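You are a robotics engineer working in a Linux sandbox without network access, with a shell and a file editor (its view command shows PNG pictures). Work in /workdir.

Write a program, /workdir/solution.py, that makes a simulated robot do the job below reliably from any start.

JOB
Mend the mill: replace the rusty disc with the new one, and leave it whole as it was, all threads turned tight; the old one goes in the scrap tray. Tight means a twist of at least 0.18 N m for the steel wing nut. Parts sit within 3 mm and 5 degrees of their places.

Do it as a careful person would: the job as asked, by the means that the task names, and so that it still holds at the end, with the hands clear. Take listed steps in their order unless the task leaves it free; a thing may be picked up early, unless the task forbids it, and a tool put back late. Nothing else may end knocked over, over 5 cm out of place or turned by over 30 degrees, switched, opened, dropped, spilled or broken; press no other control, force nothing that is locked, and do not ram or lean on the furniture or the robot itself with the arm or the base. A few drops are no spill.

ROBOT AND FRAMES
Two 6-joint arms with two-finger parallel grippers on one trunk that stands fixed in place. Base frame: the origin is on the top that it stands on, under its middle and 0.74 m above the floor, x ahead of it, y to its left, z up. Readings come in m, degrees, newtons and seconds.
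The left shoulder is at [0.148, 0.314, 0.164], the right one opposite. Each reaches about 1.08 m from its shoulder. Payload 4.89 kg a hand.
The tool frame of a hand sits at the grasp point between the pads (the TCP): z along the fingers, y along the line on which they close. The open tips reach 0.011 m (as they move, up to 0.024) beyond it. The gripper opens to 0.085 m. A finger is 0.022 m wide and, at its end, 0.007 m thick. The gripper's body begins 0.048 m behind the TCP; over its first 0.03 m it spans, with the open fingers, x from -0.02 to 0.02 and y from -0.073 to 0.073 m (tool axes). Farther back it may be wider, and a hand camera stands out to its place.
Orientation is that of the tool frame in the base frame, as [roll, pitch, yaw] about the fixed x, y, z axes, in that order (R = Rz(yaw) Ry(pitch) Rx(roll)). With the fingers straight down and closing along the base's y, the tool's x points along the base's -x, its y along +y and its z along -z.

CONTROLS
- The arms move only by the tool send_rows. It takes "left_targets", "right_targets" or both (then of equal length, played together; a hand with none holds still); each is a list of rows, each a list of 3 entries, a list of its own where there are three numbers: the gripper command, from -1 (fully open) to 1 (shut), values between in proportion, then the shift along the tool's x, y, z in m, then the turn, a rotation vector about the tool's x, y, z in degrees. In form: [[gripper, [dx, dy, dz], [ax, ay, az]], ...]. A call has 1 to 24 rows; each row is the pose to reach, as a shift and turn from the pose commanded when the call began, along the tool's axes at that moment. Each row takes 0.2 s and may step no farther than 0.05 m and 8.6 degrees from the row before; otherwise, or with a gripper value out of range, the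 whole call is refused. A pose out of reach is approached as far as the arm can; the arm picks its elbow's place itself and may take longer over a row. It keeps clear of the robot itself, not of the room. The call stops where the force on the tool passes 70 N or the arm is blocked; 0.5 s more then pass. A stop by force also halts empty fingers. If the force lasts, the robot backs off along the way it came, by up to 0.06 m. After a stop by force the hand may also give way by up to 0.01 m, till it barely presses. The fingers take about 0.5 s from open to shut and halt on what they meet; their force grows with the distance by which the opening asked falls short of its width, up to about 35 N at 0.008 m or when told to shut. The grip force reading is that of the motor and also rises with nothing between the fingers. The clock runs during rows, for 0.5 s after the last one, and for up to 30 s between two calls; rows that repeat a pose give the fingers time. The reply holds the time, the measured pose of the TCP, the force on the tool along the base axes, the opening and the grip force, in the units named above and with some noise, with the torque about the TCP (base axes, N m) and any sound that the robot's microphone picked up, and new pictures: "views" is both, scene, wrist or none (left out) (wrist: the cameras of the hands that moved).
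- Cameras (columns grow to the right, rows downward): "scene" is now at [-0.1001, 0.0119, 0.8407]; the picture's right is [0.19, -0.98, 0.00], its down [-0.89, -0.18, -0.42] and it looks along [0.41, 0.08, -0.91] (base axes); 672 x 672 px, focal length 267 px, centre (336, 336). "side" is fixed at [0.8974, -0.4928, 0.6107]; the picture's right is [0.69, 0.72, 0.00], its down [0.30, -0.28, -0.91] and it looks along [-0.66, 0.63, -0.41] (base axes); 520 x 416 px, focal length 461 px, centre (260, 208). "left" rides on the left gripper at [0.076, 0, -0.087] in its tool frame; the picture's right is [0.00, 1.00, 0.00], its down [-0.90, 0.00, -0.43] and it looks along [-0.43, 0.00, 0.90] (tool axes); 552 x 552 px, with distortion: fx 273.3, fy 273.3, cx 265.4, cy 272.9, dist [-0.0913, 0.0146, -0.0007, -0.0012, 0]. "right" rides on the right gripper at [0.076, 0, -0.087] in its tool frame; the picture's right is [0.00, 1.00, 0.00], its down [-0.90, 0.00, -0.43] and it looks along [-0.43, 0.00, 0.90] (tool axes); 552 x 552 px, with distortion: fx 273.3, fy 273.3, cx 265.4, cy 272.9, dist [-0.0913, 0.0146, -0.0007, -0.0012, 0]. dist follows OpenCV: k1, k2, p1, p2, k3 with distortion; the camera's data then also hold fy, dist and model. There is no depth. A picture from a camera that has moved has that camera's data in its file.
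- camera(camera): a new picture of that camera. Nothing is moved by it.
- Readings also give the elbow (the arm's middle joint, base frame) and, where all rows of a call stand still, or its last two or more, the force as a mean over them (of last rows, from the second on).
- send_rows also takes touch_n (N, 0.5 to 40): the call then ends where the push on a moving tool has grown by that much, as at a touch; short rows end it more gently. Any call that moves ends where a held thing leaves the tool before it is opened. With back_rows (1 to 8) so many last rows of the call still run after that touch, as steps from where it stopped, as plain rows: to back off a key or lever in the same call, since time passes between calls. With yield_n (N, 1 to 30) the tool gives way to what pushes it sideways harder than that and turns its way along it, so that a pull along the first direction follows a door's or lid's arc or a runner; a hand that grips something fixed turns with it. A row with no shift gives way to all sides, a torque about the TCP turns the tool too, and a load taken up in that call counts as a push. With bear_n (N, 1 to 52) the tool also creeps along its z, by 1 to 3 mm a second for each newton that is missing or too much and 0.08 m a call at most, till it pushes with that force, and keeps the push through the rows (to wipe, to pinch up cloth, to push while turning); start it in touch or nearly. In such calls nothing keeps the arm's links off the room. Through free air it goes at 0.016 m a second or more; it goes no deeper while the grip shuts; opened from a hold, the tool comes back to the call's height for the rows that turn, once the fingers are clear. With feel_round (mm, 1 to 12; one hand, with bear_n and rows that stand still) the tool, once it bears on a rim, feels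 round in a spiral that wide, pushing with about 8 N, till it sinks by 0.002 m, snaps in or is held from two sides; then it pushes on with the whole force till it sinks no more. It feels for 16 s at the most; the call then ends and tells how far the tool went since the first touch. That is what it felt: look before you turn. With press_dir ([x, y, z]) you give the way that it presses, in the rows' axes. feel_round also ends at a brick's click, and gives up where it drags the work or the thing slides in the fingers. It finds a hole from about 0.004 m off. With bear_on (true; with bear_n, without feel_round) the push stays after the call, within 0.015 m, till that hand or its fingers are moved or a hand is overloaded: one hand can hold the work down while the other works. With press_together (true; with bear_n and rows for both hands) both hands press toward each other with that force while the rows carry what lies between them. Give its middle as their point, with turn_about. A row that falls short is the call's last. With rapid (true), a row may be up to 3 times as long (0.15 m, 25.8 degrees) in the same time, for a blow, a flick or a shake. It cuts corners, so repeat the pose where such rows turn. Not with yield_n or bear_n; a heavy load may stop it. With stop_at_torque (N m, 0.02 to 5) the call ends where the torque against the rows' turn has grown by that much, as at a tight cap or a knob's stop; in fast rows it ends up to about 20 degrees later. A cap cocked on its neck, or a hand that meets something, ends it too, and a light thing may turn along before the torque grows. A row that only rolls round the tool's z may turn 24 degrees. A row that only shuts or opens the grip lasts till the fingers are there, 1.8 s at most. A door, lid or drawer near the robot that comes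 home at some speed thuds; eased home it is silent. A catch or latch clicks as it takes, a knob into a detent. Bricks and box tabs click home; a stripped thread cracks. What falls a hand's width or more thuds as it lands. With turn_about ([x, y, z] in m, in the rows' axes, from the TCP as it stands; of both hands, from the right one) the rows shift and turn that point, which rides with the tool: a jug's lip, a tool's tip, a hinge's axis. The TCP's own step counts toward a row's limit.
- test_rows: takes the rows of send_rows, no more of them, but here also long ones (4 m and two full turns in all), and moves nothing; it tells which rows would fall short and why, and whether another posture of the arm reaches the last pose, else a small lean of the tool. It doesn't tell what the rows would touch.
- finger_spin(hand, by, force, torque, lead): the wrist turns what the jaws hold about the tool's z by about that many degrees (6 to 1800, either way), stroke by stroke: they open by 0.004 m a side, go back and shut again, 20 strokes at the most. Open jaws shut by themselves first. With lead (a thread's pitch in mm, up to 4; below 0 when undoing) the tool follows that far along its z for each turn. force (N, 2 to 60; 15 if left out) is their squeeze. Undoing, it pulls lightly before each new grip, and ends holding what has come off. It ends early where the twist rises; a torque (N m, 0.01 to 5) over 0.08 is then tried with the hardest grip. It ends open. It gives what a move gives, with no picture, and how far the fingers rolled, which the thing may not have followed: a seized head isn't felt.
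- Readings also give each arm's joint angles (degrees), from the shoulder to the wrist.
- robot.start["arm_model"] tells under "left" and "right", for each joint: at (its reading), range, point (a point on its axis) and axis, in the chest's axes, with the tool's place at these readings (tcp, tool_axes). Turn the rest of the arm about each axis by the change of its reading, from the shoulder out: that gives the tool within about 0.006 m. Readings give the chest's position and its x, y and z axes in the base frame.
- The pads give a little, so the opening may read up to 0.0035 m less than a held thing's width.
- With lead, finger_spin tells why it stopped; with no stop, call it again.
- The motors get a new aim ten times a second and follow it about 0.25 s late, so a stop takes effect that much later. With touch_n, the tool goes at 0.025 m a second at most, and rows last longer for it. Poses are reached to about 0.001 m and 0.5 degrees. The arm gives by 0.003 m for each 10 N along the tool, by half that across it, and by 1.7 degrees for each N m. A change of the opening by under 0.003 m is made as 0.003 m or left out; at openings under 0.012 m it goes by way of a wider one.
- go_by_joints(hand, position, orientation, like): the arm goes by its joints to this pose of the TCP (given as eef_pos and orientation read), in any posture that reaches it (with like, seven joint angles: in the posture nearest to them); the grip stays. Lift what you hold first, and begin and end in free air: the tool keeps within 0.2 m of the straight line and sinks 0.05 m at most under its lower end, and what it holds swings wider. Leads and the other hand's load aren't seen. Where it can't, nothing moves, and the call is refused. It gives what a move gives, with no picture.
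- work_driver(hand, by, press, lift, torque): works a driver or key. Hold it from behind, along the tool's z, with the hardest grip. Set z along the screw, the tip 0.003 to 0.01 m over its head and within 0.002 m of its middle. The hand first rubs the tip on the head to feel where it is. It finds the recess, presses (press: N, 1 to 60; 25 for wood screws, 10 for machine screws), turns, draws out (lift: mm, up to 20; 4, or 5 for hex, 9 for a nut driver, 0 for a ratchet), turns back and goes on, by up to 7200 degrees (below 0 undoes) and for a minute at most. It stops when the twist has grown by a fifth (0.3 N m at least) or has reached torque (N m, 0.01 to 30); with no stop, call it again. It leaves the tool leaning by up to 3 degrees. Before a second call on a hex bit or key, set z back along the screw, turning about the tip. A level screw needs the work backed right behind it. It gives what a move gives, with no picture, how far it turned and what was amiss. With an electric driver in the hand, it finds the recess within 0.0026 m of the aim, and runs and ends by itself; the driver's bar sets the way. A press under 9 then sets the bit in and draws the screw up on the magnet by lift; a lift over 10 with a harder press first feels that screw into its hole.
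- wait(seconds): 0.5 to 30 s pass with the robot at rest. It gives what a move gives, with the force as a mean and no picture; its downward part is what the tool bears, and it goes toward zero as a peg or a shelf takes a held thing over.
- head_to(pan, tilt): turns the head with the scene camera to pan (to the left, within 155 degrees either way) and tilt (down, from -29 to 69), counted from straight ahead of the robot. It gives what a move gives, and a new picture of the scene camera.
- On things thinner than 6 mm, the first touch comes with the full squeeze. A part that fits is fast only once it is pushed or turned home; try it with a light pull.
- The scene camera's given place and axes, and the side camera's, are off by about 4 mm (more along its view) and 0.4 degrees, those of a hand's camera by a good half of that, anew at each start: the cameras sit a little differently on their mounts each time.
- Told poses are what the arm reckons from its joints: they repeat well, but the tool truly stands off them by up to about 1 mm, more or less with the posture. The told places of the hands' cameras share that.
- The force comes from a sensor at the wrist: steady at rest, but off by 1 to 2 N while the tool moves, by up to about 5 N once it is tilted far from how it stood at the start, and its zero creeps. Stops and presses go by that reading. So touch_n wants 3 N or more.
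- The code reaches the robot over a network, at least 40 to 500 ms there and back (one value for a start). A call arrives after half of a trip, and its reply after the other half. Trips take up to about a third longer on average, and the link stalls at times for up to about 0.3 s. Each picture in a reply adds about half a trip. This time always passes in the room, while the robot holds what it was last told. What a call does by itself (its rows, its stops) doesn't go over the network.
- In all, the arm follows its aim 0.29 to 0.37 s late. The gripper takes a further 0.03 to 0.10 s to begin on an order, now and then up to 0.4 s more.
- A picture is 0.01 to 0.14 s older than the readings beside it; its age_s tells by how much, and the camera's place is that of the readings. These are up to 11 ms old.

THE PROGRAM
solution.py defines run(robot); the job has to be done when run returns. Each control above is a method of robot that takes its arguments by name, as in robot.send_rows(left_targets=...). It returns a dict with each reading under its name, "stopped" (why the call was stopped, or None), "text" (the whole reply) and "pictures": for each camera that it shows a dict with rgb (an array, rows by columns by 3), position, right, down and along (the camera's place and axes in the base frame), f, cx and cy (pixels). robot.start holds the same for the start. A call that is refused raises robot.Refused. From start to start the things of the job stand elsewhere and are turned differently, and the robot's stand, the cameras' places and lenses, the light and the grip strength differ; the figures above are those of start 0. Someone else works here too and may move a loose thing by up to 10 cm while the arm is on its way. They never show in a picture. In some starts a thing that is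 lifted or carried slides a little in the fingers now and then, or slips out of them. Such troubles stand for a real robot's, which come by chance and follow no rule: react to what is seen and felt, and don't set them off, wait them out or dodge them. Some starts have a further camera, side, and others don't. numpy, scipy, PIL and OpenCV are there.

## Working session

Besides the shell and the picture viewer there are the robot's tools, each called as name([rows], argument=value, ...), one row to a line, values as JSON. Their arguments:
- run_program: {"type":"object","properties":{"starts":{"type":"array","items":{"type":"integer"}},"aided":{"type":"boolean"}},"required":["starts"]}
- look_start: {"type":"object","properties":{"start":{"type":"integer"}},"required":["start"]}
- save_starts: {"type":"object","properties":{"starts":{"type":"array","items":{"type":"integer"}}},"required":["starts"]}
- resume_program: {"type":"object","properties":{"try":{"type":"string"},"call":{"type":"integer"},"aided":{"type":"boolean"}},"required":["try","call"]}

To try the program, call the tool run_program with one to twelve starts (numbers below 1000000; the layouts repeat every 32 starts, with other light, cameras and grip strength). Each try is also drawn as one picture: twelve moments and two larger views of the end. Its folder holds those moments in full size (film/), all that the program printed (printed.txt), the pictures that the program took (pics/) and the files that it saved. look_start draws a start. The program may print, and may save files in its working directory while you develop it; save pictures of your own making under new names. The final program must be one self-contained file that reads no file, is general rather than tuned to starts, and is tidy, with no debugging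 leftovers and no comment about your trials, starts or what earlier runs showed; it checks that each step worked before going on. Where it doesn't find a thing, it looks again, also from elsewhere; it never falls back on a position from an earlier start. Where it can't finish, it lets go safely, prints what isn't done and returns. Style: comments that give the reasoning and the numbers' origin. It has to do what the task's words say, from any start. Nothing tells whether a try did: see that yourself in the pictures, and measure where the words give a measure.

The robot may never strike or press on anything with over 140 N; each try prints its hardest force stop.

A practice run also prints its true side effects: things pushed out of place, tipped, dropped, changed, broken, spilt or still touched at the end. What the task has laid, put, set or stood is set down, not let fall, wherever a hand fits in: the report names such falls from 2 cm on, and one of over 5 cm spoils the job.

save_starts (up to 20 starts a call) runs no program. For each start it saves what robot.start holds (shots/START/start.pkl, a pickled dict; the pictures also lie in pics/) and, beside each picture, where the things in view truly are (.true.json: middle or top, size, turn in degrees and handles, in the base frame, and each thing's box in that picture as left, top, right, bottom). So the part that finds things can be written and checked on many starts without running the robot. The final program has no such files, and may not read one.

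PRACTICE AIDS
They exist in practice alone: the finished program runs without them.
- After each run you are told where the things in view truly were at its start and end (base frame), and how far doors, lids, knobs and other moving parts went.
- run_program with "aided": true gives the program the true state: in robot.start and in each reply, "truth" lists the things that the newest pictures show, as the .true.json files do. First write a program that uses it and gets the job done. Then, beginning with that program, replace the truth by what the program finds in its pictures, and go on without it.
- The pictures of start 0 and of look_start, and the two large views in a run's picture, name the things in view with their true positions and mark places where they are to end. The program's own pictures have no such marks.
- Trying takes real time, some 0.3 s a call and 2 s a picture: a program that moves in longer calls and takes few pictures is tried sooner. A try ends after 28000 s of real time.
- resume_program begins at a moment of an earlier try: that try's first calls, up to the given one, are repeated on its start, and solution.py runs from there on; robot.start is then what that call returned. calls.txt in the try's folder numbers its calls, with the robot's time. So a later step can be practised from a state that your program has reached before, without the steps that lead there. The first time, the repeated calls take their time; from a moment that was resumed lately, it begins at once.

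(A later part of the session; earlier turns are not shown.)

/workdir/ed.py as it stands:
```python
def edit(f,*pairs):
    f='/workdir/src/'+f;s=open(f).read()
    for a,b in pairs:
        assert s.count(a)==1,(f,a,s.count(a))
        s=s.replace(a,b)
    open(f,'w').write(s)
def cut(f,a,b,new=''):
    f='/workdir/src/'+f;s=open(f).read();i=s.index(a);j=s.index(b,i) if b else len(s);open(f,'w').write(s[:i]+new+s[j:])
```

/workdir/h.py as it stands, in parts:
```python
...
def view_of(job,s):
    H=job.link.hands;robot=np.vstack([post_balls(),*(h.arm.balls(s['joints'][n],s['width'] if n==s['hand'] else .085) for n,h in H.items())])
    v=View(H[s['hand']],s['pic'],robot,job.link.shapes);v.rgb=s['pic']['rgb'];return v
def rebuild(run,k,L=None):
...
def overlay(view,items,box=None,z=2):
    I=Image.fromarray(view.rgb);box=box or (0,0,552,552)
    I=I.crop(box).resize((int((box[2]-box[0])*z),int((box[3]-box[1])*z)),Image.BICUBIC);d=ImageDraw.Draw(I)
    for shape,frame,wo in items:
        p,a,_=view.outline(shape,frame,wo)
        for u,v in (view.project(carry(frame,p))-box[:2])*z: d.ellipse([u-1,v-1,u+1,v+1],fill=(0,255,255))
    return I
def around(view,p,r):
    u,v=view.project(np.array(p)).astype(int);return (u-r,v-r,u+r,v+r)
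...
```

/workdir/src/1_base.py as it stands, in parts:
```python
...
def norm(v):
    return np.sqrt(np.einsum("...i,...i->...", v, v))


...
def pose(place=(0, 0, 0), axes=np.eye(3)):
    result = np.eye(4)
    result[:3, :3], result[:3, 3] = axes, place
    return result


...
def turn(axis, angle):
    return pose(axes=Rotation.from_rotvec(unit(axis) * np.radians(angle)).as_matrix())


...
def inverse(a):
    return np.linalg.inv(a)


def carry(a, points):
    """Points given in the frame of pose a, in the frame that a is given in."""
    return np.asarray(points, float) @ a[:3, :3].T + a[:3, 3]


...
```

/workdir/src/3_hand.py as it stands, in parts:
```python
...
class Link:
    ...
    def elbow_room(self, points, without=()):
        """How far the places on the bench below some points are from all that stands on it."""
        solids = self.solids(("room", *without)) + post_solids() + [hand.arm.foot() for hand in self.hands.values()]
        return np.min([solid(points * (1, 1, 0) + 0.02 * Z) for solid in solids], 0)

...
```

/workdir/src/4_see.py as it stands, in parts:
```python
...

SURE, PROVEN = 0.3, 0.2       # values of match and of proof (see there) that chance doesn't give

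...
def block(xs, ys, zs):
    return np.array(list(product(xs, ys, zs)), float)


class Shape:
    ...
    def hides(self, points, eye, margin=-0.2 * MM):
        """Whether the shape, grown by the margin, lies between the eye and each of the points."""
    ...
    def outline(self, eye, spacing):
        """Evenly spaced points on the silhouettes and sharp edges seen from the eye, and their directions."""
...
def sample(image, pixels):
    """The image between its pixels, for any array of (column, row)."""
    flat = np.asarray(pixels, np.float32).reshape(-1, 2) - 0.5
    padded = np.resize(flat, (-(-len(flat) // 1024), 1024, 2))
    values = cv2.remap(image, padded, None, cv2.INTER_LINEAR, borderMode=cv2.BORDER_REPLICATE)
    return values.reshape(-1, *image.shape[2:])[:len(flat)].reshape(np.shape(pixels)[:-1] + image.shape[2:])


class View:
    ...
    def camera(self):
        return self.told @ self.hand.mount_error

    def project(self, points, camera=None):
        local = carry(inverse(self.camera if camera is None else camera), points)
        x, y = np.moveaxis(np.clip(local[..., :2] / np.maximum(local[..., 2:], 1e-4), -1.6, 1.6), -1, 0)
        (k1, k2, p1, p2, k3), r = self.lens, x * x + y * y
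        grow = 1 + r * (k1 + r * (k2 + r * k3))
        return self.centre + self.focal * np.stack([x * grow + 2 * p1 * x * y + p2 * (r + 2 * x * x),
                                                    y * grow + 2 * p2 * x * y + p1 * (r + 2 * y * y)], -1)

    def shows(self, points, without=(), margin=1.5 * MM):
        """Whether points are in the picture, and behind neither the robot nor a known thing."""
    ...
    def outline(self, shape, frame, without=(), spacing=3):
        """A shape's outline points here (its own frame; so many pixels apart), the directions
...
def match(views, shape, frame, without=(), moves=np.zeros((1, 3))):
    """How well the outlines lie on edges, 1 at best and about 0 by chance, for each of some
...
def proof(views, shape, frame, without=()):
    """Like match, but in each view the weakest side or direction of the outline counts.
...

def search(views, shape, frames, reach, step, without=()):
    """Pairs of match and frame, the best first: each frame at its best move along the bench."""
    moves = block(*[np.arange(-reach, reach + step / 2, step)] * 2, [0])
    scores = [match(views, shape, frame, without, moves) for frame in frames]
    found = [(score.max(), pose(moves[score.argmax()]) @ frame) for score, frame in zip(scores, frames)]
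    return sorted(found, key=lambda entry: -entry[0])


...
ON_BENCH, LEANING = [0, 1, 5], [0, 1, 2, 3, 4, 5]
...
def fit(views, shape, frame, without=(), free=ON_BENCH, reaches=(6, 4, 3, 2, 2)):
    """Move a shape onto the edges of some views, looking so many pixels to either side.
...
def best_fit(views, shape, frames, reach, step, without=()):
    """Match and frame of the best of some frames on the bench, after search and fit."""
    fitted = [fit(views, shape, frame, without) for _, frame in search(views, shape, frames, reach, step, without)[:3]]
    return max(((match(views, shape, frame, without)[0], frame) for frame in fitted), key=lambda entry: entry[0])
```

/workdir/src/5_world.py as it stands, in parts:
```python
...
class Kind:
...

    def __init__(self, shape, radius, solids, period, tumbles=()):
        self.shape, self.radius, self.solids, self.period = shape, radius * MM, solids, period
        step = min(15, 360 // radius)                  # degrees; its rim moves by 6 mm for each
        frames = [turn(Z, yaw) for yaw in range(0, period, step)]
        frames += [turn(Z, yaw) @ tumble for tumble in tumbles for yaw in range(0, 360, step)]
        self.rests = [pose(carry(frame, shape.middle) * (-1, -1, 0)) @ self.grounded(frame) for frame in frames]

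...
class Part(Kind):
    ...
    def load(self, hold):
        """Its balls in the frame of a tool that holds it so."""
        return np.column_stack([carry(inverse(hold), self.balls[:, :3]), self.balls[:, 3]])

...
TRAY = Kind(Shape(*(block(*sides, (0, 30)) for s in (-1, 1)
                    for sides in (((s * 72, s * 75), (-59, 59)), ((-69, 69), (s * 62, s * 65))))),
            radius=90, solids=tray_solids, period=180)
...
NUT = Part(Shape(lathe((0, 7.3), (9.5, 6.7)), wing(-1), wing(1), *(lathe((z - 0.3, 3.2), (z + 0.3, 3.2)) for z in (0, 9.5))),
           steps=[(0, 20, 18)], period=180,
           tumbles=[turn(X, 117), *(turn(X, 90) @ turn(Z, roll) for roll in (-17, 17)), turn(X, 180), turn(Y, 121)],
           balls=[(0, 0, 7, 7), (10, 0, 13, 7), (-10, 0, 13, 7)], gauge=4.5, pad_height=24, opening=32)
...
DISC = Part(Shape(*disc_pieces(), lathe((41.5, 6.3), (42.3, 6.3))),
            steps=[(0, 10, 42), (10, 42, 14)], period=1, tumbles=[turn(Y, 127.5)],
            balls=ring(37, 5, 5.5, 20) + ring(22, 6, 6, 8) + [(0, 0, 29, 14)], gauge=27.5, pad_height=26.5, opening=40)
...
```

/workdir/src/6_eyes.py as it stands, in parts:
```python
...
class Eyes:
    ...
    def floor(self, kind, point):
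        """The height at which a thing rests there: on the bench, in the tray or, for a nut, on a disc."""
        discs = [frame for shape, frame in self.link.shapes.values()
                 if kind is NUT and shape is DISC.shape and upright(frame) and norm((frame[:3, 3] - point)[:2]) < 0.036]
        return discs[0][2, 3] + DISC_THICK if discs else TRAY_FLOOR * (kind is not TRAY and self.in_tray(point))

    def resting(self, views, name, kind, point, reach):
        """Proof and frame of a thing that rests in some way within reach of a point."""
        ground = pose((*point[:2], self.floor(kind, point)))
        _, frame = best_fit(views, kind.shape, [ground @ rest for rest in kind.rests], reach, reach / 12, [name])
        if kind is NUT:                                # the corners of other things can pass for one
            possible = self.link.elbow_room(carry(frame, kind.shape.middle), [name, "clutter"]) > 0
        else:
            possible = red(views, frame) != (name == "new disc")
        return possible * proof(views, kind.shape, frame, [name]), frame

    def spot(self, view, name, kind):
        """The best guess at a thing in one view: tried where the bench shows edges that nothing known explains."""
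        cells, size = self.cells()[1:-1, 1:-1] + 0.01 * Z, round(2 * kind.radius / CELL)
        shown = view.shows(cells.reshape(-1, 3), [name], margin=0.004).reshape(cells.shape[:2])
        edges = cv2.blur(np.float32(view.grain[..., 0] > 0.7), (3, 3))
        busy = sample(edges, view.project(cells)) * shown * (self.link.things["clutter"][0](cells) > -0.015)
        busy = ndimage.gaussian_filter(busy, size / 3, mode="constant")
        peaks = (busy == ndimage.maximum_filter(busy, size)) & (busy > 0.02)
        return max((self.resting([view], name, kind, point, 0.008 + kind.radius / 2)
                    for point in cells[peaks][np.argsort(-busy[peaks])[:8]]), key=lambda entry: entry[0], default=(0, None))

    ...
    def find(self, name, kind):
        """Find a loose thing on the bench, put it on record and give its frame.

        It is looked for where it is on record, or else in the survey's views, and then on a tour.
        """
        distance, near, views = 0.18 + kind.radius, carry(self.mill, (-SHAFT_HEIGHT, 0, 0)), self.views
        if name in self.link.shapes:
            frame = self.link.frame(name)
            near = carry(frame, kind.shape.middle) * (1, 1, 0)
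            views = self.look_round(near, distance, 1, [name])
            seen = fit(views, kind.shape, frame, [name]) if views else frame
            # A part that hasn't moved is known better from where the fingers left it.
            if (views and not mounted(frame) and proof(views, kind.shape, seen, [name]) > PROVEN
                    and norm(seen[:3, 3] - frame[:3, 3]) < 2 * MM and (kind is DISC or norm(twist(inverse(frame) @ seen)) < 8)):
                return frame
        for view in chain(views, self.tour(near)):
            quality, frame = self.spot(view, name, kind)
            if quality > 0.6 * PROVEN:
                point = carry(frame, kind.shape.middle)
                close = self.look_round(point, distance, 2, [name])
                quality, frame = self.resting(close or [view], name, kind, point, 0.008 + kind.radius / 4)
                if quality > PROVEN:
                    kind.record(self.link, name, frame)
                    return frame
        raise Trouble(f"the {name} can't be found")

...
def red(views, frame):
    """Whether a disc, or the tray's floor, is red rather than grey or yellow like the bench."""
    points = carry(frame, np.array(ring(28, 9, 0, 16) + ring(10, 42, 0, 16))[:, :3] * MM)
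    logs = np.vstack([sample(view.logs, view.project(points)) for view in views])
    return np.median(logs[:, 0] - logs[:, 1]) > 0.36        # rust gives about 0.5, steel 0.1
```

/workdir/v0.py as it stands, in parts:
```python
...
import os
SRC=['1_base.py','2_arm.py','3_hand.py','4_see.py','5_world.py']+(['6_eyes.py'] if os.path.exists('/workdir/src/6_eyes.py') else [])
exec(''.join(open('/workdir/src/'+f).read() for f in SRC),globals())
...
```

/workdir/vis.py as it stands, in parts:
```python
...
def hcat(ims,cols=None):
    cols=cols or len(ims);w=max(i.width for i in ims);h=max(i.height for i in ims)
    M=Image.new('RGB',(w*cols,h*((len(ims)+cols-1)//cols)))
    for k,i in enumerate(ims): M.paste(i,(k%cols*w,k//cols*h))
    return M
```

```bash
cd /workdir && cat > fe.py <<'E'
from h import *
import pickle
D=pickle.load(open('/tmp/fd1.pk','rb'))+pickle.load(open('/tmp/fd2.pk','rb'));cur=None
def feats(views,kind,frame,name):
    c=carry(frame,kind.shape.middle);z=carry(frame,kind.shape.ends)[...,2].min();R=kind.radius+.015
    g=block(*[np.linspace(-R,R,25)]*2,[0]);g=g[norm(g)<R]+(c[0],c[1],z);calm=[];warm=[];ins=[];n=0
    for v in views:
        sh=v.shows(g,[name],.004)&~kind.shape.hides(carry(inverse(frame),g),carry(inverse(frame),v.camera[:3,3]),.004)
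        px=v.project(g[sh]);n+=sh.sum()
        if sh.sum():
            calm+=list(sample(v.grain[...,0],px)<.5);l=sample(v.logs,px);warm+=list(l[:,0]-l[:,2])
        p,_,_=v.outline(kind.shape,frame,[name],1.5)
        if len(p):
            l=sample(v.logs,v.project(carry(frame,p+.2*(kind.shape.middle-p))));ins+=list(l[:,0]-l[:,2])
    if not n or not ins: return 0,0,0,n
    return np.mean(calm),np.median(warm),np.median(warm)-np.percentile(ins,30),n
for d in D:
    if d['q']<.05 and d['perr']>.025: continue
    if cur!=d['run']: cur=d['run'];L=sh2.load(cur)
    job,_=rebuild(cur,d['k'],L);views=[view_of(job,x) for x in L[d['k']:d['k']+2]];kind=NUT if 'nut' in d['name'] else DISC
    d['x']=feats(views,kind,d['f'],d['name']);d['m']=match(views,kind.shape,d['f'],[d['name']])[0]
    if d['perr']<.025 and d['q']<.3 or d['perr']>=.025:
        f=fit(views,kind.shape,d['f'],[d['name']],LEANING,(8,6,4,3,2,2));d['q2']=proof(views,kind.shape,f,[d['name']]);d['f2']=f
pickle.dump(D,open('/tmp/fe.pk','wb'))
E
time python3 fe.py; cat > fs.py <<'E'
import pickle,numpy as np
D=[d for d in pickle.load(open('/tmp/fe.pk','rb')) if 'x' in d]
def s(d): return '%.2f>%.2f m%.2f c%.2f w%.1f d%.2f'%(d['q'],d.get('q2',0),d['m'],*d['x'][:3])
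for nut in (True,False):
    S=[d for d in D if ('nut' in d['name'])==nut];T=[d for d in S if d['perr']<.025];F=[d for d in S if d['perr']>=.025]
    print('TRUE',len(T),'calm',np.percentile([d['x'][0] for d in T],[0,10,50]).round(2),'diff',np.percentile([d['x'][2] for d in T],[0,10,50]).round(2))
    for d in sorted(T,key=lambda d:d['q'])[:24 if nut else 12]: print('  ',s(d),'e%.0f t%s'%(d['err']*1e3,d['tilt']),d['run'][-7:],d['k'])
    print('FALSE',len(F))
    for d in sorted(F,key=lambda d:-d['q'])[:22 if nut else 8]: print('  ',s(d),(d['f'][:2,3]*1e3).round())
E
python3 fs.py
```

```text
TRUE 76 calm [0.47 0.91 0.99] diff [0.02 0.35 0.66]
   -0.16>0.00 m0.29 c0.71 w1.0 d0.73 e11 t90 start29 25
   -0.04>-0.15 m0.28 c0.70 w1.0 d0.72 e12 t90 start29 60
   -0.04>-0.05 m0.43 c0.47 w1.0 d0.80 e15 t90 start29 185
   0.01>-0.00 m0.13 c0.85 w0.8 d0.02 e7 t90 _start6 30
   0.07>0.06 m0.21 c0.91 w1.0 d0.35 e9 t180 _start0 155
   0.13>0.13 m0.21 c0.98 w0.9 d0.18 e1 t0 _start8 35
   0.14>0.19 m0.34 c0.99 w0.8 d0.49 e1 t121 _start3 183
   0.15>0.31 m0.46 c1.00 w0.8 d0.76 e1 t0 start19 22
   0.17>0.14 m0.24 c0.95 w1.0 d0.32 e1 t180 _start0 57
   0.17>0.11 m0.45 c0.98 w0.8 d0.52 e1 t121 _start3 203
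   0.17>0.17 m0.35 c0.99 w0.9 d0.59 e1 t0 _start4 37
   0.20>0.17 m0.35 c1.00 w0.9 d0.76 e1 t0 start11 37
   0.21>0.24 m0.44 c0.97 w0.9 d0.43 e1 t117 _start8 33
   0.22>0.20 m0.41 c0.97 w0.7 d0.36 e1 t121 _start3 53
   0.22>0.22 m0.44 c0.94 w0.8 d0.48 e1 t121 _start3 70
   0.23>0.30 m0.39 c0.99 w1.0 d0.69 e2 t180 _start0 63
   0.23>0.22 m0.39 c0.98 w0.8 d0.44 e1 t121 _start3 50
   0.24>0.22 m0.42 c0.94 w1.0 d0.73 e2 t180 _start0 164
   0.25>0.25 m0.38 c0.99 w0.9 d0.64 e0 t0 start11 55
   0.26>0.34 m0.45 c0.98 w0.9 d0.68 e1 t0 start13 31
   0.26>0.29 m0.42 c0.99 w0.9 d0.34 e1 t117 _start8 158
   0.26>0.23 m0.41 c1.00 w0.9 d0.63 e1 t0 _start4 57
   0.26>0.24 m0.41 c0.93 w0.9 d0.41 e1 t117 _start8 106
   0.27>0.22 m0.45 c0.96 w0.8 d0.30 e1 t121 _start3 113
FALSE 27
   0.24>0.23 m0.37 c0.74 w1.0 d0.79 [239.  62.]
   0.21>0.15 m0.38 c0.67 w1.0 d0.03 [ 148. -108.]
   0.19>0.13 m0.35 c0.96 w0.9 d0.02 [-25. 141.]
   0.17>-0.06 m0.34 c0.51 w0.9 d0.78 [187.  60.]
   0.17>0.20 m0.44 c0.88 w0.7 d0.04 [ 81. 280.]
   0.16>0.18 m0.39 c0.89 w0.6 d-0.16 [-39. 246.]
   0.16>0.14 m0.33 c0.94 w1.0 d0.80 [254.  70.]
   0.14>0.05 m0.30 c0.82 w0.8 d-0.05 [ 52. 330.]
   0.14>0.14 m0.33 c0.86 w0.8 d0.84 [242.  55.]
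   0.14>0.20 m0.30 c0.91 w0.7 d-0.00 [ 80. 276.]
   0.13>0.11 m0.34 c0.95 w0.8 d0.14 [ 41. 144.]
   0.12>0.09 m0.38 c0.98 w0.7 d0.08 [  1. 106.]
   0.10>0.07 m0.29 c0.69 w0.7 d0.56 [157. 155.]
   0.10>0.03 m0.31 c0.54 w0.9 d0.79 [ 47. 147.]
   0.10>0.08 m0.26 c0.65 w0.7 d0.29 [-122.  -49.]
   0.09>0.19 m0.37 c0.90 w0.5 d-0.21 [ 82. 279.]
   0.09>0.05 m0.24 c0.93 w0.7 d0.13 [-103.  -95.]
   0.09>0.15 m0.32 c0.64 w0.8 d0.80 [147. 136.]
   0.09>0.06 m0.39 c0.88 w0.6 d-0.05 [ 45. 290.]
   0.08>0.10 m0.35 c0.95 w0.9 d0.02 [-46. 254.]
   0.08>-0.04 m0.44 c0.88 w0.7 d-0.12 [ 50. 331.]
   0.08>-0.04 m0.37 c0.76 w1.0 d0.84 [238.  62.]
TRUE 28 calm [0.69 0.83 0.93] diff [-0.15 -0.12  0.37]
   -0.03>-0.01 m0.29 c0.95 w0.8 d0.77 e20 t0 _start6 17
   0.10>0.48 m0.30 c0.82 w1.0 d0.39 e8 t8 _start2 130
   0.11>0.47 m0.30 c0.84 w1.0 d0.37 e8 t8 _start2 104
   0.13>0.48 m0.33 c0.84 w1.0 d0.40 e8 t8 _start2 144
   0.13>0.47 m0.34 c0.89 w1.1 d0.41 e7 t8 _start2 125
   0.14>0.52 m0.39 c0.96 w1.0 d0.37 e6 t8 _start2 108
   0.16>0.59 m0.54 c0.94 w0.9 d0.73 e2 t130 _start1 60
   0.16>0.53 m0.34 c0.85 w1.0 d0.40 e7 t8 _start2 119
   0.17>0.17 m0.32 c0.90 w1.0 d0.77 e1 t0 start10 31
   0.17>0.52 m0.35 c0.89 w1.0 d0.40 e7 t8 _start2 136
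   0.20>0.49 m0.39 c0.79 w1.0 d0.37 e9 t8 _start2 158
   0.21>0.48 m0.34 c0.88 w1.0 d0.36 e6 t8 _start2 72
FALSE 3
   0.28>0.29 m0.35 c0.90 w0.9 d0.54 [  36. -157.]
   0.23>0.18 m0.34 c0.92 w0.8 d0.74 [  24. -115.]
   0.07>0.11 m0.31 c0.79 w1.0 d0.69 [199.  27.]
real	3m3.427s
user	4m26.632s
sys	0m29.789s
```

```bash
cd /workdir && cat > w1.py <<'E'
from h import *
import pickle
D=[d for d in pickle.load(open('/tmp/fe.pk','rb')) if 'x' in d]
S=[d for d in D if 'disc' in d['name'] and (d['perr']>=.025 and d['q']>.2 or d['perr']<.025 and d['tilt']==0 and d['q']<.2)]+[d for d in D if 'nut' in d['name'] and d['perr']<.025 and d['q']<.16 and 'start29' not in d['run']][:4]
ims=[]
for d in S:
    job,L=rebuild(d['run'],d['k']);kind=NUT if 'nut' in d['name'] else DISC;print(d['run'],d['k'],d['name'],'%.2f'%d['q'])
    for x in L[d['k']:d['k']+2]:
        v=view_of(job,x);r=40 if kind is NUT else 100
        ims.append(overlay(v,[(kind.shape,d['f'],[d['name']])],around(v,d['point'],r),150/r))
vis.hcat(ims,4).save('/tmp/s.png')
E
python3 w1.py
```

```text
038_start19 13 new disc 0.23
034_start11 34 new disc 0.28
038_start10 31 new disc 0.17
038_start6 17 new disc -0.03
038_start0 155 first nut 0.07
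038_start3 183 second nut 0.14
038_start8 35 second nut 0.13
038_start19 22 second nut 0.15
```

View /tmp/s.png

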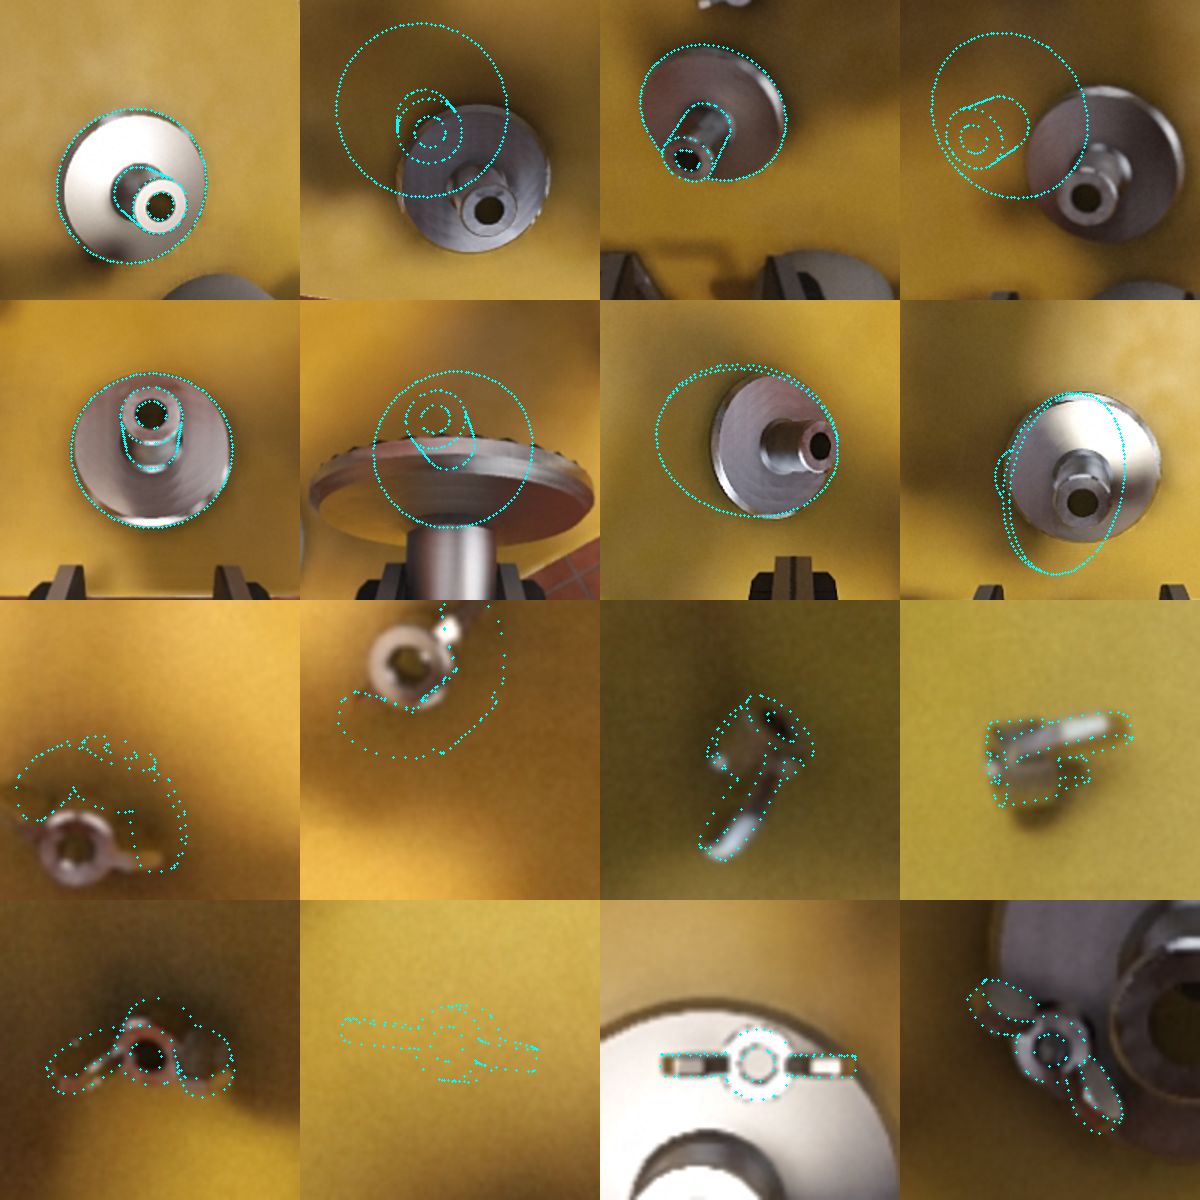

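```bash
cd /workdir && grep -h "find tray" runs/03[48]_*/log.txt | sed 's/.*proof \([-0-9.]*\).*/\1/' | sort -n | head -8 | tr '\n' ' '; python3 - <<'E'
from ed import *
edit('4_see.py',("SURE, PROVEN = 0.3, 0.2       # values of match and of proof (see there) that chance doesn't give",
"SURE = 0.3                    # a value of match (see there) that chance doesn't give"),
('''def search(views''','''def setting(views, shape, frame, without=()):
    """How plain the ground round a shape is (0 to 1), and by how much the shape is greyer than it."""
    middle, grid = carry(frame, shape.middle), block(*[np.linspace(-1, 1, 25)] * 2, [0])
    ground = (*middle[:2], carry(frame, shape.ends)[..., 2].min()) + grid[norm(grid) < 1] * (shape.size + 0.013)
    plain, round_it, on_it = [], [], []
    for view in views:
        behind = shape.hides(carry(inverse(frame), ground), carry(inverse(frame), view.camera[:3, 3]), 4 * MM)
        pixels = view.project(ground[view.shows(ground, without, 4 * MM) & ~behind])
        inside = carry(frame, 0.8 * view.outline(shape, frame, without, 1.5)[0] + 0.2 * shape.middle)
        if len(pixels) and len(inside):
            plain += list(sample(view.grain, pixels)[:, 0] < 0.5)
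            round_it += list(sample(view.logs, pixels) @ (1, 0, -1))
            on_it += list(sample(view.logs, view.project(inside)) @ (1, 0, -1))
    return (np.mean(plain), np.median(round_it) - np.percentile(on_it, 30)) if plain else (0, 0)


def search(views'''))
edit('5_world.py',("def __init__(self, shape, radius, solids, period, tumbles=()):\n        self.shape, self.radius, self.solids, self.period = shape, radius * MM, solids, period",
"def __init__(self, shape, radius, solids, period, tumbles=()):\n        self.shape, self.radius, self.solids, self.period = shape, radius * MM, solids, period\n        self.proven = 0.3 if radius > 30 else 0.15     # a credit (see there) that look-alikes don't reach"),
("tumbles=[turn(Y, 127.5)]","tumbles=[turn(Y, 129), turn(Y, 180)]"))
cut('6_eyes.py','    def resting(','    def spot(','''    def credit(self, views, name, kind, frame):
        """The proof of a thing, less what speaks against it.

        Bolts, prints and the tray's corners can look like a nut, but round a real one over nine
        tenths of the ground are plain, and it is clearly greyer than that ground.
        """
        if kind is not TRAY and self.link.elbow_room(carry(frame, kind.shape.middle), [name, "clutter"]) < 0:
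            return 0
        if kind is not NUT and red(views, frame) == (name == "new disc"):
            return 0
        plain, greyer = setting(views, kind.shape, frame, [name])
        return (proof(views, kind.shape, frame, [name]) + 0.8 * (plain - (0.93 if kind is NUT else 0.85))
                + 0.7 * min(greyer - 0.3, 0) * (kind is NUT))

    def resting(self, views, name, kind, point, reach):
        """Credit and frame of a thing that rests within reach of a point, or leans on another there."""
        ground = pose((*point[:2], self.floor(kind, point)))
        _, frame = best_fit(views, kind.shape, [ground @ rest for rest in kind.rests], reach, reach / 12, [name])
        credit = self.credit(views, name, kind, frame)
        if len(views) > 1 and credit < kind.proven:
            frame = fit(views, kind.shape, frame, [name], LEANING, (8, 6, 4, 3, 2, 2))
            credit = self.credit(views, name, kind, frame) - 0.05       # with more freedom, more fits by chance
        return credit, frame

''')
edit('6_eyes.py',("proof(views, kind.shape, seen, [name]) > PROVEN","self.credit(views, name, kind, seen) > kind.proven"),
("if quality > 0.6 * PROVEN:","if quality > 0.1:"),("if quality > PROVEN:","if quality > kind.proven:"))
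E
grep -n PROVEN src/*.py x_*.py
cat > fd.py <<'E'
# finder check: spot() on every single view with a loose part in truth, resting() on close pairs
from h import *
import pickle
out=[]
for run in sys.argv[2:]:
    L=sh2.load(run);seen={}
    for k in range(11,len(L)):
        s=L[k];name=s['tag'][5:] if s['tag'].startswith('find') else name
        if s['tag'].startswith('on_axis') or 'stand' in s['tag']: continue
        kind=NUT if 'nut' in name else DISC if 'disc' in name else TRAY
        T=[x for x in s['truth'] if ('nut' in x['name'] if kind is NUT else name in x['name'] if kind is DISC else 'nix' in x['name'])]
        T=[np.array(x.get('centre') or x['top']) for x in T];T=[c for c in T if c[2]<.06 and not any(n!=name and 'nut' in n and norm(f[:2,3]-c[:2])<.012 for n,f in s['frames'].items())]
        key=(name,tuple(np.round(T[0],2)) if T else None,s['tag'][:4]);seen[key]=seen.get(key,0)+1
        if seen[key]>(5 if s['tag'][:4]=='tour' else 2): continue
        job,_=rebuild(run,k,L);v=view_of(job,s)
        T=[c for c in T if v.shows(c[None],[name],.015)[0]]
        q,f=job.eyes.spot(v,name,kind)
        err=min([norm((carry(f,kind.shape.middle)-c)[:2]) for c in T],default=9) if f is not None else 9
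        out.append(dict(run=run,k=k,name=name,q=q,f=f,err=err,vis=bool(T),dist=T and norm(T[0]-v.camera[:3,3])))
    pickle.dump(out,open(sys.argv[1],'wb'))
E
(python3 fd.py /tmp/fd3.pk 038_start{0,3,8,13,1,19} > /tmp/fd1.out 2>&1 &) ; (python3 fd.py /tmp/fd4.pk 038_start{2,10,29,4,6} 034_start{8,3} > /tmp/fd2.out 2>&1 &)
```

```text
0.30 0.30 0.32 0.34 0.34 0.35 0.35 0.35 
```

```bash
cd /workdir; ls; wc -l src/*.py
```

```text
__pycache__
build.sh
cy.py
dz.py
dz2.py
dz3.py
e1.py
e10.py
e11.py
e12.py
e13.py
e14.py
e15.py
e2.py
e3.py
e4.py
e5.py
e6.py
e7.py
e8.py
e9.py
ed.py
fd.py
fe.py
fs.py
h.py
kin.py
last.sh
lg.sh
lib0.py
m.py
mock.py
mont.py
nutdata.py
old
pics
pk.py
rc.py
rmap.py
runs
sh.py
sh2.py
shots
solution.py
src
start0
t.py
t_fit.py
t_fit2.py
t_fit3.py
t_kin.py
t_pawl.py
t_pawl2.py
t_plan.py
t_why.py
tab.py
v
v0.py
v1.py
v10.py
v11.py
v12.py
v13.py
v14.py
v15.py
v16.py
v17.py
v18.py
v19.py
v2.py
v3.py
v4.py
v5.py
v6.py
v7.py
v8.py
v9.py
vis.py
w1.py
x_blk.py
x_drop.py
x_gap.py
x_log.py
x_mock.py
x_p2.py
x_probe.py
x_run.py
x_truth.py
   116 src/1_base.py
   297 src/2_arm.py
   223 src/3_hand.py
   244 src/4_see.py
   207 src/5_world.py
   301 src/6_eyes.py
   555 src/7_job.py
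  1943 total
```

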